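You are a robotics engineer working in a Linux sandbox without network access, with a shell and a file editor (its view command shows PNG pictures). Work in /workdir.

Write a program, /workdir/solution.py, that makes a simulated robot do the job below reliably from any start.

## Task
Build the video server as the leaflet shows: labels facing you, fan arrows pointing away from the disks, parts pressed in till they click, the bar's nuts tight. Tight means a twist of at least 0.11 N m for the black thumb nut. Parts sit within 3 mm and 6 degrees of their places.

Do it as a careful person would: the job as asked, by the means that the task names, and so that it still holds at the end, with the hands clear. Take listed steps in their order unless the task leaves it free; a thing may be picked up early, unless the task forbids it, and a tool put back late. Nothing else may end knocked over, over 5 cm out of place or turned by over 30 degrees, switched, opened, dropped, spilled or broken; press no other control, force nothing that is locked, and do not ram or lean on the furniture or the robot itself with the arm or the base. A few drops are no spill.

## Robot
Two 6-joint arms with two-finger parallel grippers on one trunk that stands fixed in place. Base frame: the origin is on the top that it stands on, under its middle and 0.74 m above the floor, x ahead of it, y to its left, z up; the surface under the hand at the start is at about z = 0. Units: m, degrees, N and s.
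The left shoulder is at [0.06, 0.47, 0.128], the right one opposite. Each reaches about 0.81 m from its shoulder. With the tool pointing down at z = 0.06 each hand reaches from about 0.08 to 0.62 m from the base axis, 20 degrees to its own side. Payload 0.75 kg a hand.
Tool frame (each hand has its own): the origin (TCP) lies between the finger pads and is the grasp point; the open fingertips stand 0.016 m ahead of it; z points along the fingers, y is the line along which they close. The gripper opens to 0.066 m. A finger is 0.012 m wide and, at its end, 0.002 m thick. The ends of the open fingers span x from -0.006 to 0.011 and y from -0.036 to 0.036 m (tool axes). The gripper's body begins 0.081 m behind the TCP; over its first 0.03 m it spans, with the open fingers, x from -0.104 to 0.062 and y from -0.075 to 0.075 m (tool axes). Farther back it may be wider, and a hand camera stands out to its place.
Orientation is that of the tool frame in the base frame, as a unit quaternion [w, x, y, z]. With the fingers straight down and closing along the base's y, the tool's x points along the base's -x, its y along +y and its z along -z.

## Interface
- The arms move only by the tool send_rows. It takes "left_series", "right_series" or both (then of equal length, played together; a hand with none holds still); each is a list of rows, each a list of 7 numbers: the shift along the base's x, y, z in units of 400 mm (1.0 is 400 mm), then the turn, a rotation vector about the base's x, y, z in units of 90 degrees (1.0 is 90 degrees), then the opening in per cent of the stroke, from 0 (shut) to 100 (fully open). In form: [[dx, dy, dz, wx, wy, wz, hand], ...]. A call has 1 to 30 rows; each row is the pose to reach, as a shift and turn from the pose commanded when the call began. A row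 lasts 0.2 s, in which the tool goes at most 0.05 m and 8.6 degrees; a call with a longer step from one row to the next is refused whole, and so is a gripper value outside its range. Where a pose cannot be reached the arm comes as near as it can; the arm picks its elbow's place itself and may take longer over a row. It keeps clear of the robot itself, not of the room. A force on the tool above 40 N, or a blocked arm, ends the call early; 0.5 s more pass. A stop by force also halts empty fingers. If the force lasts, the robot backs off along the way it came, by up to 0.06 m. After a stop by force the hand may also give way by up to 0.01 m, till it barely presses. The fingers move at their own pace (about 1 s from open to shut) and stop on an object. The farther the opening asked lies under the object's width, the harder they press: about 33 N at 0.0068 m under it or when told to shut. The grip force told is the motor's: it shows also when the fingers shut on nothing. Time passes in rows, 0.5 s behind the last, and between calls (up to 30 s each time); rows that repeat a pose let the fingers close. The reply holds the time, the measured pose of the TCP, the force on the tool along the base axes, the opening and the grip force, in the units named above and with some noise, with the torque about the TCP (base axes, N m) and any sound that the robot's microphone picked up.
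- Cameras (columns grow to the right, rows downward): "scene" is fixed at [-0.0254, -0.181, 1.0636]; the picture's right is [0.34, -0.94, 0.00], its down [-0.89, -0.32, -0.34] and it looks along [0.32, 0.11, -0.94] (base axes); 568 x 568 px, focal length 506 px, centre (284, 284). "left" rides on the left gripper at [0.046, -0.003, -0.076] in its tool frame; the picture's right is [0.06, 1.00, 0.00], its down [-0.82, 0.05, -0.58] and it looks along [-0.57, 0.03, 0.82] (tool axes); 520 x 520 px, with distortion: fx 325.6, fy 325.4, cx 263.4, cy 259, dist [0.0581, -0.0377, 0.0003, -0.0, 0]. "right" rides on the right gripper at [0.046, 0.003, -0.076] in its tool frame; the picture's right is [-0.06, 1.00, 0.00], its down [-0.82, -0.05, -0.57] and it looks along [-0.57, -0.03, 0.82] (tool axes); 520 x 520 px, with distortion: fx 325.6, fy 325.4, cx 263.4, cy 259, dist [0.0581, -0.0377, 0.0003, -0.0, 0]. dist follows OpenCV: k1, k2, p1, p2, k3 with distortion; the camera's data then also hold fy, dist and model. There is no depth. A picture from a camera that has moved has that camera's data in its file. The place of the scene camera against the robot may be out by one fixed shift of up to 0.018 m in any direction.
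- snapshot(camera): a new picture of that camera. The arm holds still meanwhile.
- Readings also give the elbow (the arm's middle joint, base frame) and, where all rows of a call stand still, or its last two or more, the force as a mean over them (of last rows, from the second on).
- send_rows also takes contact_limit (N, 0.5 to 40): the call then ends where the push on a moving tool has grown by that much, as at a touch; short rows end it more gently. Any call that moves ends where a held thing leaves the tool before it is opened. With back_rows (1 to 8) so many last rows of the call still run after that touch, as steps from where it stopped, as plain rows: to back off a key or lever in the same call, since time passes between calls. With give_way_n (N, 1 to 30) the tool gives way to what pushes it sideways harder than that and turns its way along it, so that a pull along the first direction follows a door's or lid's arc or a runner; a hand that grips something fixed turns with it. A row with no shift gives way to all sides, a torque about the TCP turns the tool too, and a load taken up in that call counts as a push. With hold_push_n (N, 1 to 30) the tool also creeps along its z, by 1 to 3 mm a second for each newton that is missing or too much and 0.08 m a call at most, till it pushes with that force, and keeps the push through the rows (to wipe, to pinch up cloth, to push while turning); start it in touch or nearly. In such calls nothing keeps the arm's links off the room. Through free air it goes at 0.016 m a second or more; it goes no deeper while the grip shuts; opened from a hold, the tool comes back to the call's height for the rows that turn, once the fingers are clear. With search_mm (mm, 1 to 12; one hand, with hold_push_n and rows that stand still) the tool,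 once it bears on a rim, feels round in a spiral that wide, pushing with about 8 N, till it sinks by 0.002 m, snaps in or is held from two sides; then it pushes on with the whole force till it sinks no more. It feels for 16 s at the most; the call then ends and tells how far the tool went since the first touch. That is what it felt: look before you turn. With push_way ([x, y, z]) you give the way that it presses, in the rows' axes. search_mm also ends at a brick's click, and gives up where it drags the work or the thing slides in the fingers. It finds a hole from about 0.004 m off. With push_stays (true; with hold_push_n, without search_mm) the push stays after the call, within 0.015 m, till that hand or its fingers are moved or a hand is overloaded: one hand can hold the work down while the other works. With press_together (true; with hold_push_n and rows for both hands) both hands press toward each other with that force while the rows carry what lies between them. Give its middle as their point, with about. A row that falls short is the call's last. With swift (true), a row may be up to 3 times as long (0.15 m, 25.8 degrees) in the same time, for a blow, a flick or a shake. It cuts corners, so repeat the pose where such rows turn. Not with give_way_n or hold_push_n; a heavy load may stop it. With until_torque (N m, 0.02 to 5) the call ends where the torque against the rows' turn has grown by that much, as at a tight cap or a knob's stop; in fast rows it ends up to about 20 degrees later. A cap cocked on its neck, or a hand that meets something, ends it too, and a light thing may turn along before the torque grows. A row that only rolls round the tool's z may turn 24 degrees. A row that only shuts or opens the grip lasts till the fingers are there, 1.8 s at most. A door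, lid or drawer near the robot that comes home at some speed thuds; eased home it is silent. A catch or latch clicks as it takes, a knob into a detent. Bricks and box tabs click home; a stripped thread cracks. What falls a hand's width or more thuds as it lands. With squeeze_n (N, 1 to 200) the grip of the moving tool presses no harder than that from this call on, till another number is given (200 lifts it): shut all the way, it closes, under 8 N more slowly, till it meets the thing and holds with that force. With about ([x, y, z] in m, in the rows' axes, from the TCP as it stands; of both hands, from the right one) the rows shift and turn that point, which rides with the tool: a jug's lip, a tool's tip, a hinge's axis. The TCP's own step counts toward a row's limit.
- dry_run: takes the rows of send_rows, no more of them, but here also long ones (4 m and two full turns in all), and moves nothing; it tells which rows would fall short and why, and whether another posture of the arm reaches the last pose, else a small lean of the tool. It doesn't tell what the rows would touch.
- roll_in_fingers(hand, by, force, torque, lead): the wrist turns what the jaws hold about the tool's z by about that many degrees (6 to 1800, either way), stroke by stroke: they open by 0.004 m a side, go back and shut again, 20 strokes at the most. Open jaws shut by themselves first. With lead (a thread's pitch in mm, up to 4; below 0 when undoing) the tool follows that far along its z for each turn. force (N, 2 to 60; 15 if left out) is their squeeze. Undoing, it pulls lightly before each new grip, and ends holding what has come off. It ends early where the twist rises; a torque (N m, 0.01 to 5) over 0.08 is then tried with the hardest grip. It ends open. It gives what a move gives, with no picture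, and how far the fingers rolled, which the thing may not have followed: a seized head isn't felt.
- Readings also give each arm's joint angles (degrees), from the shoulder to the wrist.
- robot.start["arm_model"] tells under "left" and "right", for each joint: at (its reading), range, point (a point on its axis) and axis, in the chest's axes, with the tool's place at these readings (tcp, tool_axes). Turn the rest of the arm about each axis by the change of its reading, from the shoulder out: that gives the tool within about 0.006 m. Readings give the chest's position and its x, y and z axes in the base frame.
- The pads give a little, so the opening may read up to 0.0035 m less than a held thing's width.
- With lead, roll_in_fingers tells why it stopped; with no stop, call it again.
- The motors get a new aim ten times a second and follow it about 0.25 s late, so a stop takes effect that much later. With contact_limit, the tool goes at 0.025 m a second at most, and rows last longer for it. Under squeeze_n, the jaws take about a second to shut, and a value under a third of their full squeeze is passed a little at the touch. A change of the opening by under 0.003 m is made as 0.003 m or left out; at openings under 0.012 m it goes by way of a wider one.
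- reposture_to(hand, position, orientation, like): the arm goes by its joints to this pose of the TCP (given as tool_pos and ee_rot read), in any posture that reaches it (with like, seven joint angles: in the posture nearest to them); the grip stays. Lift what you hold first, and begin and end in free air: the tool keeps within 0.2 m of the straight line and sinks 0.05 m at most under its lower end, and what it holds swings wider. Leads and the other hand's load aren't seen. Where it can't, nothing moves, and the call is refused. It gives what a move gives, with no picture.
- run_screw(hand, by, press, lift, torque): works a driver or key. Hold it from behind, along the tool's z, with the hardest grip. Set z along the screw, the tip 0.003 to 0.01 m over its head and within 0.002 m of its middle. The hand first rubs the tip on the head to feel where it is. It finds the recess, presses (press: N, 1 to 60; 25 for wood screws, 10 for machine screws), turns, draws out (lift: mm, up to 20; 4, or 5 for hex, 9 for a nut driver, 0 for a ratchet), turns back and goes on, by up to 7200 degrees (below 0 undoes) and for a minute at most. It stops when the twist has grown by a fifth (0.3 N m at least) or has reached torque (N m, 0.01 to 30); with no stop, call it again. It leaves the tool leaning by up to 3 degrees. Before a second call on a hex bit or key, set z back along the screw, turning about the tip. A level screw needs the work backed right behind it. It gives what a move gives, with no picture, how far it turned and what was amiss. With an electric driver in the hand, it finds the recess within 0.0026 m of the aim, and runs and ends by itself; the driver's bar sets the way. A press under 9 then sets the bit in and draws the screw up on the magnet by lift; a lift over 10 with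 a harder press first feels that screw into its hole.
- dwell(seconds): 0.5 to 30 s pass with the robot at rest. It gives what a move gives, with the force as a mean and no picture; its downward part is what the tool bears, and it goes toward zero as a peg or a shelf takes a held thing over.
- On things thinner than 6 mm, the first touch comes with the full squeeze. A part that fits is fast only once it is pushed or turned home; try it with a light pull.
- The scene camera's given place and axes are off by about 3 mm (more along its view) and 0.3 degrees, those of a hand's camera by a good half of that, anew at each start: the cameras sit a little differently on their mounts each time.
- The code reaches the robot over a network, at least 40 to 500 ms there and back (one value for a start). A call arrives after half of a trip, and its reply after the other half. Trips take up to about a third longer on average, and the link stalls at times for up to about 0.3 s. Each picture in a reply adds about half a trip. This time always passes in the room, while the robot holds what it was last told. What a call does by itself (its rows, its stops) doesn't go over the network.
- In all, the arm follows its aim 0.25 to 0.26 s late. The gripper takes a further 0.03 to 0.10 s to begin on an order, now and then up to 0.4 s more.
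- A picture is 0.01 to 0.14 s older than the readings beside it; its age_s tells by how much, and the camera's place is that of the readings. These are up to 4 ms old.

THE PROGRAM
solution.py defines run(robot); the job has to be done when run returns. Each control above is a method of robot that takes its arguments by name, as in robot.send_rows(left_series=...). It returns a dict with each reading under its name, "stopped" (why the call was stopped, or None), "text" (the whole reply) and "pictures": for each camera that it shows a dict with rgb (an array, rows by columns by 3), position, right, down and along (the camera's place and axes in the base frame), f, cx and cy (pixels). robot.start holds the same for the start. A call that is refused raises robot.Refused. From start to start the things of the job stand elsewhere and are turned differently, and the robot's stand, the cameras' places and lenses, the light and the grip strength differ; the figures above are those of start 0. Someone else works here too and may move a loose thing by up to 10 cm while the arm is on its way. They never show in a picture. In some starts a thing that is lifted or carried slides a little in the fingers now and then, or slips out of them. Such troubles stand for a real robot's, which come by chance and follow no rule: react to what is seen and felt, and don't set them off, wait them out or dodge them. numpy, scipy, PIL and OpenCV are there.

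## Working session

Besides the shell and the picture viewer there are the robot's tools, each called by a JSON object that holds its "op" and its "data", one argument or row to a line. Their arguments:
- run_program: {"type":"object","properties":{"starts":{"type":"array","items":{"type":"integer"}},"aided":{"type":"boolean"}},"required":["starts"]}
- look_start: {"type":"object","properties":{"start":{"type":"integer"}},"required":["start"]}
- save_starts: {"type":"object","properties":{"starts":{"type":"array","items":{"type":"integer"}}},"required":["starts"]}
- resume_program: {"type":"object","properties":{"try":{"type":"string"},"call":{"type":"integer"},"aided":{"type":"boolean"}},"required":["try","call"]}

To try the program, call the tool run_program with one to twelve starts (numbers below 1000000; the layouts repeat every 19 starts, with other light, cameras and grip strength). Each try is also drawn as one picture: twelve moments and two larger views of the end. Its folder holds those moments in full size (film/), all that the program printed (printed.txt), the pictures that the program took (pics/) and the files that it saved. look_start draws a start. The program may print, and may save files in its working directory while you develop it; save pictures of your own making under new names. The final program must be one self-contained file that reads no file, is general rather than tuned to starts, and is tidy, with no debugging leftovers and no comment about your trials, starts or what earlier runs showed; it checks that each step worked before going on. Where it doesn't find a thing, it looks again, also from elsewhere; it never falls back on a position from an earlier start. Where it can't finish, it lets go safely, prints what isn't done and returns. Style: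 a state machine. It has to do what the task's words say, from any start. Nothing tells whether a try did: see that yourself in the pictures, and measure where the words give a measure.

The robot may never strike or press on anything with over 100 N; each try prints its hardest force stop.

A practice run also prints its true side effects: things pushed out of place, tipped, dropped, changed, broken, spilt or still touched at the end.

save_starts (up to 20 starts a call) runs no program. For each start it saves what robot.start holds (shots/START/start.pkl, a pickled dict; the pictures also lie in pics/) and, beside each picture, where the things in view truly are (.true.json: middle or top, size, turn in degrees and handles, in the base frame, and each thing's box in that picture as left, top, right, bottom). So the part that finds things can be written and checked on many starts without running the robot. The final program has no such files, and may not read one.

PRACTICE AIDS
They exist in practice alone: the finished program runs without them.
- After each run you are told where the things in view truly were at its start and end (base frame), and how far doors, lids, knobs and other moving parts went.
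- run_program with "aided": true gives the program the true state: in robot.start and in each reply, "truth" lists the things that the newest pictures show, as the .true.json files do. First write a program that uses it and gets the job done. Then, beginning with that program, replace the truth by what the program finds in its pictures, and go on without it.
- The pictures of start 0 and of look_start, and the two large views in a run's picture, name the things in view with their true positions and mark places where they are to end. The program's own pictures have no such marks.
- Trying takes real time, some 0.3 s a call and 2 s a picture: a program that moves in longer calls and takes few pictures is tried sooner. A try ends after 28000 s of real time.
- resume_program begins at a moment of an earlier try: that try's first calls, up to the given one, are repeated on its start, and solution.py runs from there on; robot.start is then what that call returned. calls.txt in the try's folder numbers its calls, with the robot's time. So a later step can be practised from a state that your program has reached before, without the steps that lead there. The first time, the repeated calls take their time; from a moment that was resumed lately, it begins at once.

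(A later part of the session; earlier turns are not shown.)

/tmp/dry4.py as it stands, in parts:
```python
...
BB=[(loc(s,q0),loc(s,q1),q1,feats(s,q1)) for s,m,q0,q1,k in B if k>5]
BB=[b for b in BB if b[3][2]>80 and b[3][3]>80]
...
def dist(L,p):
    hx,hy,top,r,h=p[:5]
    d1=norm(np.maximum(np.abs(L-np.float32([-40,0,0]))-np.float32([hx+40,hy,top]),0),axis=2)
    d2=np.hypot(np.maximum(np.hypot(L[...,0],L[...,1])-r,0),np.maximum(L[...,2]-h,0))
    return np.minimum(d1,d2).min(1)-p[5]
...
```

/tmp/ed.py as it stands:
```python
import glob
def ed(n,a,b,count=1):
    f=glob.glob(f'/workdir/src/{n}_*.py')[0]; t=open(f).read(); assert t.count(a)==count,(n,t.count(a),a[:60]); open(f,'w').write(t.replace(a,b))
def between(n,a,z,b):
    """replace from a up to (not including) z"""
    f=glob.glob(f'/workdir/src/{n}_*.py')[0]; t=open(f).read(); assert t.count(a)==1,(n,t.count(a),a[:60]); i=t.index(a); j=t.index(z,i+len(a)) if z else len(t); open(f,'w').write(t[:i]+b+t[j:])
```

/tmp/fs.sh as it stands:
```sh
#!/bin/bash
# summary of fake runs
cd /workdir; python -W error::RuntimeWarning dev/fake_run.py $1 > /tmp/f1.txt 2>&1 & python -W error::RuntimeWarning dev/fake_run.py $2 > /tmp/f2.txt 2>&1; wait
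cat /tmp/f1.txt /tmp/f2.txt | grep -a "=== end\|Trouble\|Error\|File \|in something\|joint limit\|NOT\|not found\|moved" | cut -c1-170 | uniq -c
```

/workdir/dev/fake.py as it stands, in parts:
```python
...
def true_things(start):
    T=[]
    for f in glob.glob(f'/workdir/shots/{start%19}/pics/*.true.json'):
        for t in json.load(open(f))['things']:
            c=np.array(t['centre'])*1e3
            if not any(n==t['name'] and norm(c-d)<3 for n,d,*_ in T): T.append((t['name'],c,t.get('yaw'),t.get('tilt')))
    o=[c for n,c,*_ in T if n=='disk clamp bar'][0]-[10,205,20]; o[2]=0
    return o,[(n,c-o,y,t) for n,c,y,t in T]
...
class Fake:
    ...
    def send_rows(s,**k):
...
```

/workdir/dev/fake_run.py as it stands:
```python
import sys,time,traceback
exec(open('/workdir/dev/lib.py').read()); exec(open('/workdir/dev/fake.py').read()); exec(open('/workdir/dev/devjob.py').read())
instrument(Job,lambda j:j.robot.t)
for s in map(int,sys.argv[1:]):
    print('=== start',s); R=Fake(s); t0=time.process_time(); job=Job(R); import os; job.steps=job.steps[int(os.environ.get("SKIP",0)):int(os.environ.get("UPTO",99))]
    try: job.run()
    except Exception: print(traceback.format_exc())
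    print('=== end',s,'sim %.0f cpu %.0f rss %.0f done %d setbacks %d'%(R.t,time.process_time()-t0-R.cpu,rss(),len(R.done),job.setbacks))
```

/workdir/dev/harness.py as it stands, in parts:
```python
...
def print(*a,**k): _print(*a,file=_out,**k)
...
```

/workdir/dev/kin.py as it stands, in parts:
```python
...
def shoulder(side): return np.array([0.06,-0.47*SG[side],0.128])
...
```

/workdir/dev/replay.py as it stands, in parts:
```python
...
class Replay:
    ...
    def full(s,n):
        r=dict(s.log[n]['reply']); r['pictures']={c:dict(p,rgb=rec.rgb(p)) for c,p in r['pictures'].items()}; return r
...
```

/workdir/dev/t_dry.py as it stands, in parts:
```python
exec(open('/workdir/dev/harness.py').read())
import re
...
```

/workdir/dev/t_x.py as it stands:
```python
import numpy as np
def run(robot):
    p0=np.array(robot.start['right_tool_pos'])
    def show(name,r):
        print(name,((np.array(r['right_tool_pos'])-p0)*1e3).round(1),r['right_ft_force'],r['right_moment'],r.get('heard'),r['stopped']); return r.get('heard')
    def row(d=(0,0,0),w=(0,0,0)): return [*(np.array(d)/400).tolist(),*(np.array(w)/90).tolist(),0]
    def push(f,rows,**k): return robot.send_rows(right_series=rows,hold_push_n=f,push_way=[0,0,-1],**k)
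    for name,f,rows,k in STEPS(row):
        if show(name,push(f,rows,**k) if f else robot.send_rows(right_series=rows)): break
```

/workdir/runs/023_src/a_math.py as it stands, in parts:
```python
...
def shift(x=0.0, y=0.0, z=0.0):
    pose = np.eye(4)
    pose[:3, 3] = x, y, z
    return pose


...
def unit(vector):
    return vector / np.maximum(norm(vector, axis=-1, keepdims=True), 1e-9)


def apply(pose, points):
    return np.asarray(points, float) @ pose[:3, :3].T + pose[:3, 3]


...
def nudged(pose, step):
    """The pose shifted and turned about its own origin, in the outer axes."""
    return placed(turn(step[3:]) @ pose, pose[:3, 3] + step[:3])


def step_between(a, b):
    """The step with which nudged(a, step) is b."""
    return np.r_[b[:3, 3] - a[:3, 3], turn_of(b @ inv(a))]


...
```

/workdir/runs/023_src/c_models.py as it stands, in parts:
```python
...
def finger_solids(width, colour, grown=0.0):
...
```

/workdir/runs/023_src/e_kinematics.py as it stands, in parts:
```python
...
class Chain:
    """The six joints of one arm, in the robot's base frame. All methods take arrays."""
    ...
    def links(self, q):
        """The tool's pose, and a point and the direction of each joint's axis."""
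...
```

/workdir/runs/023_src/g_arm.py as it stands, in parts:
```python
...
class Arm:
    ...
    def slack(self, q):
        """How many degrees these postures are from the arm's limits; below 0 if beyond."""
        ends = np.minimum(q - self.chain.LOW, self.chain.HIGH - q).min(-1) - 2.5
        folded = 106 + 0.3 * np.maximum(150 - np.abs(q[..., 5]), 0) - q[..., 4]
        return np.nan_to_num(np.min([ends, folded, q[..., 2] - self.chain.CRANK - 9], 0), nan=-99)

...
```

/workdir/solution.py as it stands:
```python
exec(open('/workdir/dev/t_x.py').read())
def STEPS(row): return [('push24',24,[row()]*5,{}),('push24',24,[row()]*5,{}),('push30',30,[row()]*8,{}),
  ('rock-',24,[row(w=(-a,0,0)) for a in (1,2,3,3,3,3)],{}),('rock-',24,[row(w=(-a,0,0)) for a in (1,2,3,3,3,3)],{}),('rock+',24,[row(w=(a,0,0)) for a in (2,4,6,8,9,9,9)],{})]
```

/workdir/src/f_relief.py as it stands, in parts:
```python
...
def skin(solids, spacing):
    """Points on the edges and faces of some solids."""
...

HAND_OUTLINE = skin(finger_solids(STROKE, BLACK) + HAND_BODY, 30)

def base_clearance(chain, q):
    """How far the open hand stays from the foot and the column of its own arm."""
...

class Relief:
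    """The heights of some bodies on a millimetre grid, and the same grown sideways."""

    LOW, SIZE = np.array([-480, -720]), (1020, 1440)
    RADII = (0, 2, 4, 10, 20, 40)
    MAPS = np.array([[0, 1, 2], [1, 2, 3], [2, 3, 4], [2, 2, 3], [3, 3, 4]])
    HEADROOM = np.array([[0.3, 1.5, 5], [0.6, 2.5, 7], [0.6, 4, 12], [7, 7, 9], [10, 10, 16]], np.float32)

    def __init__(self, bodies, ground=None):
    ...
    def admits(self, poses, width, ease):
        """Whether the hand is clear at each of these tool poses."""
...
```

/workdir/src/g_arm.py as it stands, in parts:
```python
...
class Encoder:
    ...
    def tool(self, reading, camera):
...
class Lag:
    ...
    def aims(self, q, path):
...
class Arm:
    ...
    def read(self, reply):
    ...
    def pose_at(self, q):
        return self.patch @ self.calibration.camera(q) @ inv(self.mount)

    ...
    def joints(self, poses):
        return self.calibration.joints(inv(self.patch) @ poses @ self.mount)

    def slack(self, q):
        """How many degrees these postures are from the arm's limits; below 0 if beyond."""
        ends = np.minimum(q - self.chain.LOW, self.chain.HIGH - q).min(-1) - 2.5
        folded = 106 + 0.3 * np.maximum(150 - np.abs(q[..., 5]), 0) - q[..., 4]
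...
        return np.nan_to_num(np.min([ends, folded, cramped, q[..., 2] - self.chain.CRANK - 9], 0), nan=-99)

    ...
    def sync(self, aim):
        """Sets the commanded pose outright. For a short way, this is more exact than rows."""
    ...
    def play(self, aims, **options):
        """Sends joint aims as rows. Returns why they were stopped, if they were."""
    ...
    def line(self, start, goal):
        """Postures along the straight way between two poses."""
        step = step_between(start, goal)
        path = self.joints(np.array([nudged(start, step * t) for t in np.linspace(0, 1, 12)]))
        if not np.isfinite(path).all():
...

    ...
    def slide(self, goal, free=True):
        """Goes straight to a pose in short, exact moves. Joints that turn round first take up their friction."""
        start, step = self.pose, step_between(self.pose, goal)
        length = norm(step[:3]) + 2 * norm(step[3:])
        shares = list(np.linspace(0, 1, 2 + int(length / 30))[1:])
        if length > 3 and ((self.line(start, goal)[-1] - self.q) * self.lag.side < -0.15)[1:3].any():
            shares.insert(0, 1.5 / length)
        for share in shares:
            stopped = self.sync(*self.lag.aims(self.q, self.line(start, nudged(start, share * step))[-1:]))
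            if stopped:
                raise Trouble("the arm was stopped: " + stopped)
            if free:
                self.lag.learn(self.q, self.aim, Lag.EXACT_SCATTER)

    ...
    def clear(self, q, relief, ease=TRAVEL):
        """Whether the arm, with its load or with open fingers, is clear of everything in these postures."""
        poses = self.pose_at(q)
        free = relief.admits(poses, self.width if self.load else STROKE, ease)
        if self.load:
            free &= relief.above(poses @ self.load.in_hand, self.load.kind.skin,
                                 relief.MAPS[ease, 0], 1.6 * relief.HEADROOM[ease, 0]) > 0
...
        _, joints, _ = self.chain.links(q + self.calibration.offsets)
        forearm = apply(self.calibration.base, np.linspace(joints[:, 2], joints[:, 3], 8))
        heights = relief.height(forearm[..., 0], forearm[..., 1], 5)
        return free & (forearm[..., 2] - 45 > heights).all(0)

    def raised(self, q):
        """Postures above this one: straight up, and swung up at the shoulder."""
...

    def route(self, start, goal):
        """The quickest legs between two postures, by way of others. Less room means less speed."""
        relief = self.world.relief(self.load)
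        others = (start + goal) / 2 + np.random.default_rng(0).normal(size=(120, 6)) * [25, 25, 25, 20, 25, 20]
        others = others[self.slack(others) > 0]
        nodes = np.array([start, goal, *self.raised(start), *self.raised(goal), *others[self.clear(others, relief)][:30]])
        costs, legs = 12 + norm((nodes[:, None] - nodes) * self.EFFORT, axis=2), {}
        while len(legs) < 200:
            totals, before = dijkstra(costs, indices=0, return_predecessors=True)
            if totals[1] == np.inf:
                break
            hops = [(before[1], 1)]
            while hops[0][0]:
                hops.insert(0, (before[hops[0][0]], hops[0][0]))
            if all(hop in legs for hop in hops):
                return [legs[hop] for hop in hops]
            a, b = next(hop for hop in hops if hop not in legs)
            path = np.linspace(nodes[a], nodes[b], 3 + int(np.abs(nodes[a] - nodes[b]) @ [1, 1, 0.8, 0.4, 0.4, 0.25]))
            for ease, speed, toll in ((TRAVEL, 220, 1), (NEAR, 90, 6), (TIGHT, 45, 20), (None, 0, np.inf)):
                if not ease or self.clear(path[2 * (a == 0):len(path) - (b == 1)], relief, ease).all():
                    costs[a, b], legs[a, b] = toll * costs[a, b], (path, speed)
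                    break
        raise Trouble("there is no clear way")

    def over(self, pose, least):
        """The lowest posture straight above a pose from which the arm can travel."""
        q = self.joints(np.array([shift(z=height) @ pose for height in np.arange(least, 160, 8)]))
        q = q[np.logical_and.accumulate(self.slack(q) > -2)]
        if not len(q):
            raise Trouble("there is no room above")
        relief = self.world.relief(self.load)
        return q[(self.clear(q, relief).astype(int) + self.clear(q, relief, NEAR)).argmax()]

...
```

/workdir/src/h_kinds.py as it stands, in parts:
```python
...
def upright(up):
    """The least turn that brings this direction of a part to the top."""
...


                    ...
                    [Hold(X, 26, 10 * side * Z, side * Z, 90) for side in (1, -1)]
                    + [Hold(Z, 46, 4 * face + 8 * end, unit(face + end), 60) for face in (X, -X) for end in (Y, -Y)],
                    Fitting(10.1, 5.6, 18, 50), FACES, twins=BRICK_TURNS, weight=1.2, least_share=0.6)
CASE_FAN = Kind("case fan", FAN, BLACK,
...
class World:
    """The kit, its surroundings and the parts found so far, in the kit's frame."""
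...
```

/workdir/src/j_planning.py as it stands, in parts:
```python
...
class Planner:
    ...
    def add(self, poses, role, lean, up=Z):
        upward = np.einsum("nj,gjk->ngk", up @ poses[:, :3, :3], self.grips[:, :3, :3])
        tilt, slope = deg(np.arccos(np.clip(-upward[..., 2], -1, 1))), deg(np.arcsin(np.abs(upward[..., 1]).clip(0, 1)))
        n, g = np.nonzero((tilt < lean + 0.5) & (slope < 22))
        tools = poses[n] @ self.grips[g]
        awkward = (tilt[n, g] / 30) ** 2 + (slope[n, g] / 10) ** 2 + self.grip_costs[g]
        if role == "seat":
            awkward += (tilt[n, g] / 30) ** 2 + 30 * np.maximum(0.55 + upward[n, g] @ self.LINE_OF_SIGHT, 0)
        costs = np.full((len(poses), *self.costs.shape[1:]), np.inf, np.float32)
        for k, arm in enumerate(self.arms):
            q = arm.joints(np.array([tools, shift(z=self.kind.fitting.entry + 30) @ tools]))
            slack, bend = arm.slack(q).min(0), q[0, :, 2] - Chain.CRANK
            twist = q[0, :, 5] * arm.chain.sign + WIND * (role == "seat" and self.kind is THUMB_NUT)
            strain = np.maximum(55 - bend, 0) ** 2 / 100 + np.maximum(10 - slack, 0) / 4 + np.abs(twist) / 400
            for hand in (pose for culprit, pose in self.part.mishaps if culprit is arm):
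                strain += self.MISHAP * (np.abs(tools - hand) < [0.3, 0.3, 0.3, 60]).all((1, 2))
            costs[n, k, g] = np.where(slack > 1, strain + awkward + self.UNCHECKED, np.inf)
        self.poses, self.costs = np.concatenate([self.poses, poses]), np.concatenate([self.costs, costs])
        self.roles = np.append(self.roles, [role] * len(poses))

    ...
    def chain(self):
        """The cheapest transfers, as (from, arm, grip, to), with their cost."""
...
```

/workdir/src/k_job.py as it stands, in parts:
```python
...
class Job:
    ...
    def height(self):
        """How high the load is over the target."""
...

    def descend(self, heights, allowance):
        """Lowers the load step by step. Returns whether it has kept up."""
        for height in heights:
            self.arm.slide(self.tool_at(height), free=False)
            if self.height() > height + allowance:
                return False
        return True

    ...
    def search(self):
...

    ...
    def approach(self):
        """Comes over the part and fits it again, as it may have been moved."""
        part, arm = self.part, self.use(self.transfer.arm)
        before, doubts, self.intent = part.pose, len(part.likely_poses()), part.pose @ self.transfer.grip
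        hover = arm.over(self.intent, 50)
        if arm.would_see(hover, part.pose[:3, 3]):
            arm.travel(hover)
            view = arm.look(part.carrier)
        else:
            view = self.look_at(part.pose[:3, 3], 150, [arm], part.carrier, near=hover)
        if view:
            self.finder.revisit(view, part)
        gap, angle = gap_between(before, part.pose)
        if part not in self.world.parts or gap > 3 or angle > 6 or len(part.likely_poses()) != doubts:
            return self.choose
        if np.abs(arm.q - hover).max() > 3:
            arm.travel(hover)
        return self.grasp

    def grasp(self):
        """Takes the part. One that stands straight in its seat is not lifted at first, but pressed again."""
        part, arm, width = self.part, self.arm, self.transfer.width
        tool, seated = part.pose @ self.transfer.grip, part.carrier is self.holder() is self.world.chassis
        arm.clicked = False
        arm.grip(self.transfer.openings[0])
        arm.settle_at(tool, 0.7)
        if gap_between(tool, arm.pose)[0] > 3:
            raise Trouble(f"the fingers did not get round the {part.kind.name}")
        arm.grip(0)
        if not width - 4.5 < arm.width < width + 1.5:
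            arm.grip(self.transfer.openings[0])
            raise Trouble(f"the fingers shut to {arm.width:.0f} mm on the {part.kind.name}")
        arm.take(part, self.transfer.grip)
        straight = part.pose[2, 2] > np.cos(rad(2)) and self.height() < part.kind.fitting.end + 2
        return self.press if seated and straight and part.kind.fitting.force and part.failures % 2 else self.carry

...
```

```bash
cd /workdir; grep -n "def power_shape" -A6 src/c_models.py; cat > /tmp/pw.py <<'E'
exec(open('/workdir/dev/lib.py').read())
import types
ch=Chain('right'); a=types.SimpleNamespace(chain=ch)
P=shift(74,-323,13)@rz(88)@upright(X); print(P[:3,:3].round(2))
for end in (8,25,38):
  for slope in (0,10,20):
    out=[]
    for tilt in (0,15,30,45,55,65):
        best=[]
        for flip in (0,180):
            T=shift(74+end,-323,17)@rz(-2)@ry(tilt)@rx(-slope)@rx(180)@rz(flip)@shift(-3,0,-10); q=ch.joints(np.array([T]))
            g=base_clearance(ch,q)[0]; e=np.minimum(q-ch.LOW,ch.HIGH-q).min()
            best.append('%3.0f%s'%(g,'' if e>3.5 else '!'))
        out.append('/'.join(best))
    print(end,slope,out)
E
python /tmp/pw.py
```

```text
103:def power_shape():
104-    slats = [box((-9, 9), around(y, 2), (23, 23.05), BLACK) for y in range(-38, 39, 4)]
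105-    return Shape([box((-13, 13), (-46, 46), (-23, 23), ORANGE)], plain=[slat for slat in slats if slat not in slats[2::4]],
106-                 marks=[*slats[2::4], box((-13.05, -13), (-33, 33), (-2, 18.4), WHITE)])
107-
108-
109-def fan_shape():
[[ 0.   -1.   -0.03]
 [ 0.    0.03 -1.  ]
 [ 1.    0.    0.  ]]
8 0 ['  0/  0', '  0/  0', '  0/  0', '  0/  0', '  0/  0', '  0/  0']
8 10 ['  0/  0', '  0/  0', '  0/  0', '  0/  0', '  0/  0', '  0/  0']
8 20 ['  4/  4', '  4/  4', '  3/  3', '  3/  3', '  3/  3', '  3/  3']
25 0 ['  0/  0', '  0/  0', '  0/  0', '  0/  0', '  0/  0', '  0/  0']
25 10 ['  0/  0', '  0/  0', '  0/  0', '  0/  0', '  0/  0', '  0/  0']
25 20 ['  4/  4', '  4/  4', '  3/  3', '  3/  3', '  3/  3', '  3/  3']
38 0 ['  0/  0', '  0/  0', '  0/  0', '  0/  0', '  0/  0', '  0/  0']
38 10 ['  0/  0', '  0/  0', '  0/  0', '  0/  0', '  0/  0', '  0/  0']
38 20 ['  4/  4', '  4/  4', '  3/  3', '  4/  4', '  4/  4', '  3/  3']
```

```bash
cd /workdir; cat > dev/t_dry2.py <<'E'
exec(open('/workdir/dev/harness.py').read())
import re
def run(robot):
    w=World(); a=Arm(robot,'right',w); o=a.reading; ch=a.chain; D=[]
    _print(ch.tool(np.array([[38,3,147,31,72,-159.],[41,-3,150,30,67,25]]))[:,:3,3].round(0))
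    for opening in (100,80,0):
        robot.send_rows(right_series=[[0,0,0,0,0,0,opening]]*2)
        for end in (8,38):
          for slope in (0,10,20):
            out=[]
            for tilt in (0,30,55):
                T=shift(74+end,-323,17)@rz(-2)@ry(tilt)@rx(-slope)@rx(180)@shift(-3,0,-10)
                Ts=[shift(y=d)@T for d in range(60,-31,-5)]; q=ch.joints(np.array(Ts))
                rows=[[*(step_between(o,x)/np.repeat([400,90],3)).tolist(),opening] for x in [*ch.tool(np.linspace(a.q,q[0],6)[1:]),*Ts]]
                t=robot.dry_run(right_series=rows)['text']; m=re.search(r'\(row (\d+): ([^;]*);',t)
                k=int(m.group(1))-6 if m else 18
                out.append('%4d %s (%2.0f)'%(60-5*k+5,m.group(2)[-4:] if m else 'ok',base_clearance(ch,q)[max(k-1,0)]))
            _print(opening,end,slope,out)
E
echo "exec(open('/workdir/dev/t_dry2.py').read())" > solution.py; python - <<'E'
exec(open('/workdir/dev/lib.py').read()); exec(open('/workdir/dev/fake.py').read())
for s in range(19):
    o,T=true_things(s)
    for n,c,y,t in T:
        p=c+o
        for sy in (-470,470):
            d=norm(np.maximum(np.abs(p[:2]-[20,sy])-[143,105],0))
            if d<110: print(s,n,p.round(),round(d))
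E
```

```text
0 green disk drive [235. 285.  46.] 108
0 case fan [ 213. -406.   19.] 50
0 memory module [ 230. -325.   23.] 78
1 black thumb nut [249. 327.  14.] 94
2 case fan [ 211. -335.   21.] 57
3 black thumb nut [104. 320.   6.] 45
4 push pin [ 222. -325.   15.] 71
4 power module [ 242. -418.   13.] 79
5 green disk drive [235. 335.  46.] 78
5 power module [  74. -323.   13.] 42
6 case fan [ 216. -433.   17.] 53
7 case fan [ 214. -346.   21.] 54
8 case fan [ 223. -343.   21.] 64
9 case fan [ 247. -440.   21.] 84
10 case fan [ 257. -409.   19.] 94
11 green disk drive [234. 285.  46.] 107
11 black thumb nut [185. 329.  14.] 42
11 push pin [ 173. -375.   15.] 10
11 memory module [ 230. -325.   23.] 78
11 power module [  76. -313.   13.] 52
13 green disk drive [235. 335.  46.] 78
14 green disk drive [235. 285.  46.] 108
14 memory module [ 230. -325.   23.] 78
15 green disk drive [235. 335.  47.] 78
16 green disk drive [235. 285.  46.] 108
16 black thumb nut [195. 340.  14.] 41
16 push pin [ 209. -352.   15.] 48
16 memory module [ 230. -325.   23.] 78
17 green disk drive [235. 335.  46.] 78
18 green disk drive [235. 285.  46.] 108
18 black thumb nut [174. 312.  14.] 54
18 push pin [ 219. -415.    6.] 56
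18 memory module [ 230. -325.   23.] 78
```

{"op": "run_program", "data": {
  "starts": [5]
}}

```text
start 5: the program ran to its end; ended at 10 s after 57 calls; force stops 0; side effects: none; picture: runs/027_start5/film.png
truly, at the start (base frame, m): disk clamp bar middle [0.295, 0.235, 0.02], turned -90.0 degrees; heat sink middle [0.415, -0.175, 0.022], turned -90.0 degrees; red disk drive middle [0.28, 0.335, 0.046], turned -90.0 degrees; yellow disk drive middle [0.37, 0.335, 0.046], turned -90.0 degrees; green disk drive middle [0.235, 0.335, 0.046], turned -90.0 degrees; blue disk drive middle [0.325, 0.335, 0.046], turned -90.0 degrees; black thumb nut middle [0.493, 0.331, 0.006], turned 143.0 degrees; case fan middle [0.322, -0.383, 0.017], turned -90.0 degrees; push pin middle [0.419, -0.028, 0.015], turned -98.0 degrees; black thumb nut middle [0.529, 0.29, 0.006], turned -83.0 degrees; case fan middle [0.537, -0.253, 0.013], turned -99.0 degrees; memory module middle [0.23, -0.275, 0.023], turned -90.0 degrees; memory module middle [0.272, -0.275, 0.023], turned -90.0 degrees; camera power card middle [0.317, -0.28, 0.034], turned -90.0 degrees; power module middle [0.074, -0.323, 0.013], turned -2.0 degrees; video server chassis middle [0.285, 0.033, 0.058], turned -90.0 degrees
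truly, at the end (base frame, m): disk clamp bar middle [0.295, 0.235, 0.02], turned -90.0 degrees; heat sink middle [0.415, -0.175, 0.022], turned -90.0 degrees; red disk drive middle [0.28, 0.335, 0.046], turned -90.0 degrees; yellow disk drive middle [0.37, 0.335, 0.046], turned -90.0 degrees; green disk drive middle [0.235, 0.335, 0.046], turned -90.0 degrees; blue disk drive middle [0.325, 0.335, 0.046], turned -90.0 degrees; black thumb nut middle [0.493, 0.331, 0.006], turned 143.0 degrees; case fan middle [0.322, -0.383, 0.017], turned -90.0 degrees; black thumb nut middle [0.529, 0.29, 0.006], turned -83.0 degrees; case fan middle [0.537, -0.253, 0.013], turned -99.0 degrees; push pin middle [0.468, -0.337, 0.007], turned 15.0 degrees; memory module middle [0.23, -0.275, 0.023], turned -90.0 degrees; memory module middle [0.272, -0.275, 0.023], turned -90.0 degrees; camera power card middle [0.317, -0.28, 0.034], turned -90.0 degrees; power module middle [0.074, -0.323, 0.013], turned -2.0 degrees; video server chassis middle [0.285, 0.033, 0.058], turned -90.0 degrees
[[  90. -322.   30.]
 [  87. -324.   27.]]
100 8 0 ['  20 body ( 4)', '  10 body ( 0)', '  10 body ( 0)']
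100 8 10 ['  10 body ( 5)', '  70 der) (49)', '  70 der) (39)']
100 8 20 ['   0 body ( 4)', '  70 der) (63)', '  70 der) (57)']
100 38 0 ['  10 body ( 0)', '  10 body ( 0)', '   0 body ( 0)']
100 38 10 ['   0 body ( 0)', '  70 der) (49)', '  70 der) (47)']
100 38 20 [' -10 body ( 0)', '  70 der) (63)', '  70 der) (63)']
80 8 0 ['  15 body ( 0)', '   5 body ( 0)', '  10 body ( 0)']
80 8 10 ['   5 body ( 0)', '  70 der) (49)', '  70 der) (39)']
80 8 20 ['  -5 body ( 0)', '  70 der) (63)', '  70 der) (57)']
80 38 0 ['   5 body ( 0)', '   0 body ( 0)', '  -5 body ( 0)']
80 38 10 [' -10 body ( 0)', '  70 der) (49)', '  70 der) (47)']
80 38 20 [' -15 body ( 0)', '  70 der) (63)', '  70 der) (63)']
0 8 0 [' -15 body ( 0)', ' -25 body ( 0)', '  10 body ( 0)']
0 8 10 [' -20 body ( 0)', '  70 der) (49)', '  70 der) (39)']
0 8 20 [' -25 ok ( 0)', '  70 der) (63)', '  70 der) (57)']
0 38 0 [' -20 body ( 0)', ' -25 body ( 0)', ' -25 ok ( 0)']
0 38 10 [' -25 ok ( 0)', '  70 der) (49)', '  70 der) (47)']
0 38 20 [' -25 ok ( 0)', '  70 der) (63)', '  70 der) (63)']
```

```bash
cd /workdir; cat > /tmp/dry5.py <<'E'
__name__="x"; exec(open("/tmp/dry4.py").read().split("def loss")[0])
def loss(p): return (np.clip(dist(Lb,p),0,15).sum()+np.clip(-dist(Lf,p),0,15).sum())/len(BB)
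r=differential_evolution(loss,[(50,120),(50,120),(20,90),(0,70),(60,200),(20,20.1)],maxiter=40,popsize=10,seed=0,polish=False); p=r.x
print(p,r.fun); print('blocked',np.percentile(dist(Lb,p),[10,50,80,90,95,98,100])); print('free',np.percentile(dist(Lf,p),[0,2,5,10,50]), (dist(Fr,p)<0).mean())
E
python /tmp/dry5.py; cat > /tmp/dbg.py <<'E'
import sys,time,traceback,os
exec(open('/workdir/dev/lib.py').read()); exec(open('/workdir/dev/fake.py').read())
R=Fake(18); job=Job(R); job.steps=job.steps[6:7]
_r=Arm.route
def r(self,start,goal):
    try: return _r(self,start,goal)
    except Trouble:
        relief=self.world.relief(self.load)
        for nm,q in (('start',start),('goal',goal)):
            Q=np.array([q,*self.raised(q)]); P=self.pose_at(Q)
            _, joints, _ = self.chain.links(Q + self.calibration.offsets)
            forearm = apply(self.calibration.base, np.linspace(joints[:, 2], joints[:, 3], 8)); h = relief.height(forearm[..., 0], forearm[..., 1], 5)
            print(nm,q.round(),P[0,:3,3].round(),[relief.admits(P,STROKE,e).astype(int) for e in (TIGHT,NEAR,TRAVEL)],(forearm[...,2]-45-h).min(0).round(),forearm[-1,0].round())
        raise
Arm.route=r
job.run()
E
python /tmp/dbg.py
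```

```text
198 84
197 2306
[89.35 79.22 57.84 69.85 85.92 20.05] 4.0581909999007
blocked [-16.29  -4.59   3.15   7.37  11.73  22.7   46.86]
free [-20.05 -18.9  -14.83  -8.41   4.32] 0.029054640069384217
   FAKE: power module put down, moves 0.9 mm 0.1 deg
start [  1.   8. 109.  25.  39. -20.] [ 214. -380.  103.] [array([1, 1, 1, 1, 1, 1, 1]), array([1, 1, 1, 1, 1, 1, 1]), array([1, 1, 1, 1, 1, 1, 1])] [203. 208. 201. 194. 205. 207. 213.] [ 136. -438.  278.]
goal [ -11.   23.   97.   58.   67. -113.] [ 236. -376.  104.] [array([1, 1, 1, 1, 1, 1, 1]), array([1, 1, 1, 1, 1, 1, 1]), array([0, 0, 0, 0, 1, 1, 1])] [181. 216. 261. 218. 268. 210. 216.] [ 195. -529.  226.]
Trouble in approach: there is no clear way
start [  1.   8. 109.  24.  39. -20.] [ 215. -380.  104.] [array([1, 1, 1, 1, 1, 1, 1]), array([1, 1, 1, 1, 1, 1, 1]), array([1, 1, 1, 1, 1, 1, 1])] [203. 208. 201. 194. 205. 207. 213.] [ 137. -438.  279.]
goal [ -11.   23.   97.   58.   67. -113.] [ 237. -375.  104.] [array([1, 1, 1, 1, 1, 1, 1]), array([1, 1, 1, 1, 1, 1, 1]), array([0, 0, 0, 0, 1, 1, 1])] [181. 216. 261. 218. 268. 210. 216.] [ 195. -528.  226.]
Trouble in approach: there is no clear way
   FAKE: power module put down, moves 0.2 mm 0.2 deg
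   FAKE: power module let go in seat off 5.6 mm 0.1 deg 
The power module is in.
```

```bash
cd /workdir; cat > /tmp/e4.py <<'E'
exec(open('/tmp/ed.py').read())
between('f','HAND_OUTLINE = ','class Relief:','''FINGER_OUTLINE, BODY_OUTLINE = skin(finger_solids(1, BLACK), 30), skin(HAND_BODY, 30)
HAND_OUTLINE = np.vstack([FINGER_OUTLINE, BODY_OUTLINE])
JAW_TRAVEL = np.vstack([np.sign(FINGER_OUTLINE * Y) / 2, 0 * BODY_OUTLINE])


def base_clearance(chain, q, opening=STROKE):
    """How much nearer the robot lets the hand come to the foot and the column of its own arm, up to 40 mm."""
    tools = shift(*-chain.shoulder[:2]) @ chain.tool(q)
    gaps, near = np.full(tools.shape[:-2], 40.0), norm(tools[..., :2, 3], axis=-1) < 300
    points = HAND_OUTLINE + np.broadcast_to(opening, near.shape)[near][:, None, None] * JAW_TRAVEL
    points = points @ np.swapaxes(tools[near][:, :3, :3], 1, 2) + tools[near][:, None, :3, 3]
    foot = norm(np.maximum(np.abs(points + 40 * X) - [128, 90, 60], 0), axis=2)
    column = np.hypot(np.maximum(norm(points[..., :2], axis=2) - 25, 0), np.maximum(points[..., 2] - 178, 0))
    gaps[near] = np.minimum(np.minimum(foot, column).min(1) - 20, 40)
    return gaps


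''')
ed('g','''        cramped = (base_clearance(self.chain, q) - 12) / 2
        return np.nan_to_num(np.min([ends, folded, cramped, q''','''        return np.nan_to_num(np.min([ends, folded, q''')
ed('g','''        free &= base_clearance(self.chain, q) > 6
''','''        free &= base_clearance(self.chain, q, self.width if self.load else STROKE) > (8 if ease > TIGHT else -4)
''')
ed('g','''        others = (start + goal) / 2 + np.random.default_rng(0).normal(size=(120, 6)) * [25, 25, 25, 20, 25, 20]
        others = others[self.slack(others) > 0]
''','''        first = np.arange(6) < np.c_[[1, 3, 5]]
        others = (start + goal) / 2 + np.random.default_rng(0).normal(size=(120, 6)) * [25, 25, 25, 20, 25, 20]
        others = np.vstack([np.where(first, start, goal), np.where(first, goal, start), others])
        others = others[self.slack(others) > 0]
''')
ed('g','''        return q[(self.clear(q, relief).astype(int) + self.clear(q, relief, NEAR)).argmax()]''',
'''        return q[sum(self.clear(q, relief, ease) for ease in (TRAVEL, NEAR, TIGHT)).argmax()]''')
ed('g','''            stopped = self.sync(*self.lag.aims(self.q, self.line(start, nudged(start, share * step))[-1:]))
            if stopped:
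''','''            aims = self.lag.aims(self.q, self.line(start, nudged(start, share * step))[-1:])
            try:
                stopped = self.sync(aims[0])
            except self.robot.Refused:
                stopped = self.play(aims.repeat(3, 0))
            if stopped:
''')
ed('g','''Joints that turn round first take up their friction."""''','''Joints that turn round first take up
        their friction. Close by the robot's own body, only rows are accepted."""''')
ed('j','''            for hand in (pose''','''            strain += np.maximum(15 - base_clearance(arm.chain, q[0], self.widths[g] + 8), 0) ** 2 / 30
            for hand in (pose''')
ed('h','''                    + [Hold(Z, 46, 4 * face + 8 * end, unit(face + end), 60) for face in (X, -X) for end in (Y, -Y)],
''','''                    + [Hold(Z, 46, 4 * face + out * end, unit(face + end), 60, cost=cost)
                       for face in (X, -X) for end in (Y, -Y) for out, cost in ((8, 0), (33, 3))],
''')
ed('k','''    def descend(self''','''    def grasp_pose(self):
        """The hand's pose round the part. Beside its own base the hand swerves, and the pads will turn the part."""
        arm, opening = self.transfer.arm, self.transfer.openings[0]
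        tools = np.array([self.part.pose @ self.transfer.grip @ rx(angle) for angle in (0, 6, -6, 12, -12)])
        q, fits = arm.joints(tools), self.world.relief(self.part).admits(tools, opening, BARE)
        room = np.minimum(base_clearance(arm.chain, q, opening), 10)
        return tools[np.where(fits & (arm.slack(q) > 0) | (room[0] == 10), room, -99).argmax()]

    def descend(self''')
ed('k','''        hover = arm.over(self.intent, 50)
''','''        hover = arm.over(self.grasp_pose(), 50)
''')
ed('k','''        tool, seated = part.pose @ self.transfer.grip, part''','''        tool, seated = self.grasp_pose(), part''')
E
python /tmp/e4.py;  SKIP=6 UPTO=9 /tmp/fs.sh "5" "18"; grep -a "plan \|Trouble\|grasp" /tmp/f1.txt /tmp/f2.txt -h | cut -c1-170 | head -30
```

```text
      1    FAKE: hand in something by 20.9 at [-198. -353.   26.]
      2 Trouble in grasp: the fingers shut to 54 mm on the power module
      1    FAKE: hand in something by 21.0 at [-197. -357.   25.]
      1 Trouble in grasp: the fingers shut to 54 mm on the power module
      1    FAKE: hand in something by 19.8 at [-202. -359.   29.]
      2 Trouble in grasp: the fingers shut to 54 mm on the power module
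      1    FAKE: hand in something by 19.2 at [-196. -362.   25.]
      1 Trouble in grasp: the fingers shut to 54 mm on the power module
      1    FAKE: hand in something by 44.7 at [-174. -365.   49.]
      1    FAKE: hand in something by 48.7 at [-175. -366.   45.]
      1 === end 5 sim 405 cpu 26 rss 492 done 3 setbacks 0
      2 Trouble in approach: there is no clear way
      1 === end 18 sim 240 cpu 17 rss 456 done 3 setbacks 0
   0   90.4 cpu  1.1 l plan     power module right w46 ->spot [-200. -240.   46.] cost 58.5 tilt 45/45 q [[42, 2, 149, 31, 70, -158], [89, 24, 105, -2, 99, -2]]
   0  107.9 cpu  0.0 r grasp    width 54.0 miss [-0.1 -0.  -0.1 -8.5  0.3  8.4]
Trouble in grasp: the fingers shut to 54 mm on the power module
   0  113.0 cpu  0.9 r plan     power module right w46 ->spot [-200. -240.   46.] cost 64.5 tilt 45/45 q [[42, 2, 150, 31, 70, -158], [89, 24, 105, -2, 99, -2]]
   0  121.8 cpu  0.0 r grasp    width 54.0 miss [-0.  -0.2 -0.4 -8.5  0.3  8.4]
Trouble in grasp: the fingers shut to 54 mm on the power module
   0  126.9 cpu  0.9 r plan     power module right w46 ->spot [-200. -240.   13.] cost 64.6 tilt 23/23 q [[55, -16, 156, 23, 58, 42], [84, 13, 120, 4, 72, 7]]
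   0  140.8 cpu  0.0 r grasp    width 54.0 miss [ -0.1  -0.   -0.2 -11.1   0.4   4.6]
Trouble in grasp: the fingers shut to 54 mm on the power module
   0  145.3 cpu  1.0 r plan     power module right w46 ->spot [ 160. -440.   13.] cost 66.8 tilt 23/23 q [[56, -17, 156, 23, 58, -137], [5, 7, 128, 23, 28, -43]]
   0  158.4 cpu  0.0 r grasp    width 54.0 miss [  0.4   0.4  -0.1 -11.    0.3   4.6]
Trouble in grasp: the fingers shut to 54 mm on the power module
   0  163.1 cpu  0.9 r plan     power module right w46 ->spot [-200. -240.   46.] cost 70.5 tilt 45/45 q [[41, 1, 150, 30, 71, -159], [89, 24, 105, -2, 99, -2]]
   0  173.2 cpu  0.0 r grasp    width 54.0 miss [-0.  -0.1 -0.4 -8.5  0.3  8.4]
Trouble in grasp: the fingers shut to 54 mm on the power module
   0  178.5 cpu  0.9 r plan     power module right w46 ->spot [-200. -240.   13.] cost 71.8 tilt 23/23 q [[54, -17, 156, 22, 58, 41], [84, 13, 120, 4, 72, 7]]
   0  191.7 cpu  0.0 r grasp    width 54.0 miss [ -0.3  -0.3  -0.3 -11.1   0.4   4.6]
Trouble in grasp: the fingers shut to 54 mm on the power module
   0  196.2 cpu  1.0 r plan     power module right w46 ->spot [-200. -240.   13.] cost 72.3 tilt 0/0 q [[72, -27, 159, 1, 50, 72], [86, 2, 131, 1, 49, 9]]
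   0  212.3 cpu  0.0 r grasp    width 45.4 miss [-0.3 -0.5 -0.3 -0.   0.   0. ]
   0  225.0 cpu  1.0 r plan     power module right w46 ->spot [-200. -120.   46.] cost 17.7 tilt 38/53 q [[84, 23, 110, 5, 87, 6], [112, 6, 137, -80, 47, 131]]
   0  232.4 cpu  0.0 r grasp    width 45.4 miss [-0.   0.3  0.5  0.1 -0.1  0. ]
   0  247.7 cpu  0.0 r plan     power module right w26 ->seat [ 78. -90.  41.] cost 6.8 tilt 52/38 q [[62, 10, 133, 75, 53, -131], [45, 22, 105, 48, 38, 100]]
   0  261.5 cpu  0.0 r grasp    width 25.5 miss [ 0.  -0.1 -0.   0.  -0.   0. ]
   0  285.0 cpu  0.9 r plan     case fan right w60 ->spot [-200.   60.   30.] cost 15.4 tilt 45/45 q [[39, 26, 109, -70, 33, 105], [76, 34, 90, 56, 50, 84]]
   0  297.8 cpu  0.0 r grasp    width 59.5 miss [-0.3 -0.4 -1.  -0.1  0.1 -0. ]
   0  308.6 cpu  0.0 r plan     case fan left w25 ->seat [42. -6. 46.] cost 0.5 tilt 0/0 q [[84, 12, 110, 1, 58, 131], [57, 36, 66, 1, 76, 59]]
   0  320.2 cpu  0.0 l grasp    width 24.5 miss [-0.1 -0.2  0.4 -0.1 -0.  -0. ]
   0  349.9 cpu  0.9 r plan     case fan right w60 ->spot [ 220. -440.   13.] cost 16.6 tilt 0/0 q [[24, 0, 134, 1, 48, -68], [9, 29, 90, 1, 64, 23]]
   0  359.0 cpu  0.0 r grasp    width 59.4 miss [ 0.5  0.3 -0.   0.  -0.1 -0. ]
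```

```bash
cd /workdir; cat > /tmp/pw.py <<'E'
exec(open('/workdir/dev/lib.py').read())
ch=Chain('right')
for op in (66,53):
 for end in (8,38):
  for slope in (0,10,20):
    out=[]
    for tilt in (0,30,55):
        T=shift(74+end,-323,17)@rz(-2)@ry(tilt)@rx(-slope)@rx(180)@shift(-3,0,-10); q=ch.joints(np.array([T]))
        out.append('%3.0f'%base_clearance(ch,q,op)[0])
    print(op,end,slope,out)
print(base_clearance(ch,np.array([[42, 2, 149, 31, 70, -158.],[72, -27, 159, 1, 50, 72],[38,3,147,31,72,-159]]),54), ch.tool(np.array([[42, 2, 149, 31, 70, -158.],[72, -27, 159, 1, 50, 72]]))[:,:3,3])
E
python /tmp/pw.py
```

```text
66 8 0 ['-14', '-19', '-20']
66 8 10 [' -8', ' -9', '-13']
66 8 20 [' -1', ' -2', ' -2']
66 38 0 ['-14', '-19', '-17']
66 38 10 [' -8', ' -9', '-10']
66 38 20 [' -1', ' -2', ' -2']
53 8 0 ['-11', '-15', '-15']
53 8 10 [' -2', ' -4', ' -6']
53 8 20 ['  5', '  4', '  4']
53 38 0 ['-11', '-15', '-15']
53 38 10 [' -2', ' -4', ' -3']
53 38 20 ['  5', '  4', '  4']
[-19.29 -20.   -15.46] [[  75.48 -326.01   25.63]
 [  98.51 -342.83   22.03]]
```

```bash
cd /workdir; cat > /tmp/dry6.py <<'E'
__name__="x"; exec(open("/tmp/dry4.py").read().split("def dist")[0])
# boundary points: azimuth vs radius of the deepest low point
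for L,nm in ((Lb,'blocked'),(Lf,'free')):
    r=np.hypot(L[...,0],L[...,1])+1000*((L[...,2]>72)|(L[...,2]<0)); k=r.argmin(1); p=L[np.arange(len(L)),k]; az=deg(np.arctan2(np.abs(p[:,1]),p[:,0])); r=r.min(1)
    print(nm,[ (a,np.percentile(r[(az>=a)&(az<a+15)&(r<200)],[10,50,90]).round().astype(int).tolist()) for a in range(0,150,15) if ((az>=a)&(az<a+15)&(r<200)).sum()>2])
A=rad(np.arange(0,151,30.)); N=np.c_[np.cos(A),np.sin(A)].astype(np.float32)
def dist(L,p):
    xy=np.abs(L[...,:2])*0+np.stack([L[...,0],np.abs(L[...,1])],-1)
    h=(xy@N.T-np.float32(p[:6])).max(-1); z=L[...,2]-p[6]
    d1=np.hypot(np.maximum(h+20,0),np.maximum(z+20,0))-20
    d2=np.hypot(np.maximum(np.hypot(L[...,0],L[...,1])-p[7]+20,0),np.maximum(L[...,2]-p[8]+20,0))-20
    return np.minimum(d1,d2).min(1)
def loss(p): return (np.clip(dist(Lb,p),0,15).sum()+np.clip(-dist(Lf,p),0,15).sum())/len(BB)
r=differential_evolution(loss,[(90,150)]*6+[(50,110),(20,90),(90,220)],maxiter=60,popsize=8,seed=0,polish=False); p=r.x
print(p,r.fun); print('blocked',np.percentile(dist(Lb,p),[10,50,80,90,95,98,100])); print('free',np.percentile(dist(Lf,p),[0,2,5,10,50]))
E
time python /tmp/dry6.py
```

```text
198 84
197 2306
blocked [(0, [103, 111, 122]), (15, [107, 118, 140]), (30, [104, 118, 124]), (45, [104, 110, 127]), (60, [99, 109, 117]), (75, [99, 107, 149]), (90, [102, 115, 136]), (105, [105, 112, 122]), (120, [107, 117, 126])]
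free [(0, [112, 121, 134]), (15, [118, 125, 152]), (30, [118, 128, 142]), (45, [114, 118, 137]), (60, [107, 119, 136]), (75, [106, 119, 157]), (90, [114, 123, 149]), (105, [117, 121, 137]), (120, [112, 119, 125])]
[110.01 117.16 109.03 109.58 115.14 104.97  86.73  39.63 166.31] 1.5741792365945815
blocked [-11.35  -3.64   0.31   2.05   4.5   13.09  28.35]
free [-19.16  -8.45  -4.41  -2.98   4.77]
real	0m18.247s
user	0m18.184s
sys	0m0.056s
```

```bash
cd /workdir; cat > /tmp/e5.py <<'E'
exec(open('/tmp/ed.py').read())
between('f','    foot = norm(','    return gaps','''    radii, heights = norm(points[..., :2], axis=2), points[..., 2]
    gaps[near] = np.min([np.hypot(np.maximum(radii - radius, 0), np.maximum(heights - top, 0)).min(1, initial=60) - 20
                         for radius, top in ((92, 67), (25, 160))], 0)
''')
E
python /tmp/e5.py; python /tmp/pw.py; grep -n "def close\|def shut\|angle\|align" dev/fake.py | cut -c1-260 | head
```

```text
66 8 0 ['-20', '-13', ' -7']
66 8 10 [' -8', ' -4', '  1']
66 8 20 [' -1', '  5', ' 10']
66 38 0 ['-10', '  1', '  9']
66 38 10 ['  1', '  9', ' 17']
66 38 20 ['  8', ' 17', ' 26']
53 8 0 ['-14', ' -7', ' -1']
53 8 10 [' -3', '  2', '  7']
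53 8 20 ['  5', ' 10', ' 15']
53 38 0 [' -4', '  7', ' 14']
53 38 10 ['  6', ' 15', ' 22']
53 38 20 [' 14', ' 22', ' 30']
[ -9.12 -20.    -1.4 ] [[  75.48 -326.01   25.63]
 [  98.51 -342.83   22.03]]
56:            r[side+'_joint angles']=list(np.insert(a.q,2,0)); r[side+'_ft_force']=[0,0,0]
```

```bash
cd /workdir; ls; ls src dev; wc -l src/*.py; cat dev/t_bias.py; cat dev/build.py; cat /tmp/fs.sh
```

```text
dev
mont.py
pics
runs
shots
solution.py
src
start0
v
dev:
__pycache__
build.py
cal4.py
calmodel.py
cases.py
devjob.py
dry.pkl
fake.py
fake_run.py
final.py
find_test.py
fingerfit.py
fiterr.py
gauge.pkl
geo.py
grip.pkl
grip.py
harness.py
kin.py
lag.pkl
lagdata.py
lagfit.py
lib.py
loads
loadset.py
loc.py
models.tmpl
models_fit.tmpl
plan_test.py
poses.pkl
rec.py
refine.py
replay.py
sfm.py
show.py
startposes.pkl
surveys.py
t_bias.py
t_dry.py
t_dry2.py
t_find.py
t_job.py
t_lag.py
t_noise.py
t_noise2.py
t_nut.py
t_phys1.py
t_phys2.py
t_survey.py
t_x.py
views.py

src:
a_math.py
b_solids.py
c_models.py
d_vision.py
e_kinematics.py
f_relief.py
g_arm.py
h_kinds.py
i_finding.py
j_planning.py
k_job.py
    94 src/a_math.py
    95 src/b_solids.py
   193 src/c_models.py
   307 src/d_vision.py
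   119 src/e_kinematics.py
   115 src/f_relief.py
   504 src/g_arm.py
   190 src/h_kinds.py
   366 src/i_finding.py
   145 src/j_planning.py
   416 src/k_job.py
  2544 total
exec(open('/workdir/dev/t_job.py').read())
_rng=np.random.default_rng(6); _ins=Job.insert; _H=[]
def _insert(self):
    a=_rng.uniform(0,2*np.pi); d=_rng.uniform(*BIAS)*np.array([np.cos(a),np.sin(a),0]); R=self.arm.pose[:3,:3]
    self.part.in_hand=shift(*d@R)@self.part.in_hand; _H.clear(); _H.append(self.part.in_hand)
    if BIAS[1]: print('      bias',d[:2].round(1))
    try: return _ins(self)
    finally: _H.clear()
_insert.__name__='insert'; Job.insert=_insert
_de=Job.descend; _sl=Arm.slide; _R=[]
def _slide(self,goal,free=True):
    _sl(self,goal,free); _R.append(step_between(goal,self.pose))
Arm.slide=_slide
def _descend(self,heights,allowance):
    b=_R[-1]; _R.clear(); r=_de(self,heights,allowance)
    print('      down %4d off %s from %s to %s lag %s xy %s %s'%(self.robot.n,(self.tool_at(0)@_H[0]-self.target())[:2,3].round(1),b[:3].round(1),np.round(heights,1),np.array(_R)[:,2].round(1),_R[-1][:2].round(1),'ok' if r else 'NO')); return r
Job.descend=_descend
BIAS=(0,0)
"""Joins src/*.py into one file."""
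import glob,sys
DOC='''"""Builds the video server in the order of its leaflet.

The hand cameras find the kit and its parts by fitting models of them to the edges in
their pictures. The same fits calibrate the arms against the kit as the work goes on.
For each step a planner picks an arm and a grip, if need be with a stop to take the part
anew. The state machine at the end carries the steps out, and checks each of them.
"""

'''
text=DOC+'\n\n\n'.join(open(f).read().strip('\n') for f in sorted(glob.glob('/workdir/src/*.py')))+'\n'
open(sys.argv[1] if len(sys.argv)>1 else '/workdir/dev/final.py','w').write(text)
#!/bin/bash
# summary of fake runs
cd /workdir; python -W error::RuntimeWarning dev/fake_run.py $1 > /tmp/f1.txt 2>&1 & python -W error::RuntimeWarning dev/fake_run.py $2 > /tmp/f2.txt 2>&1; wait
cat /tmp/f1.txt /tmp/f2.txt | grep -a "=== end\|Trouble\|Error\|File \|in something\|joint limit\|NOT\|not found\|moved" | cut -c1-170 | uniq -c
```

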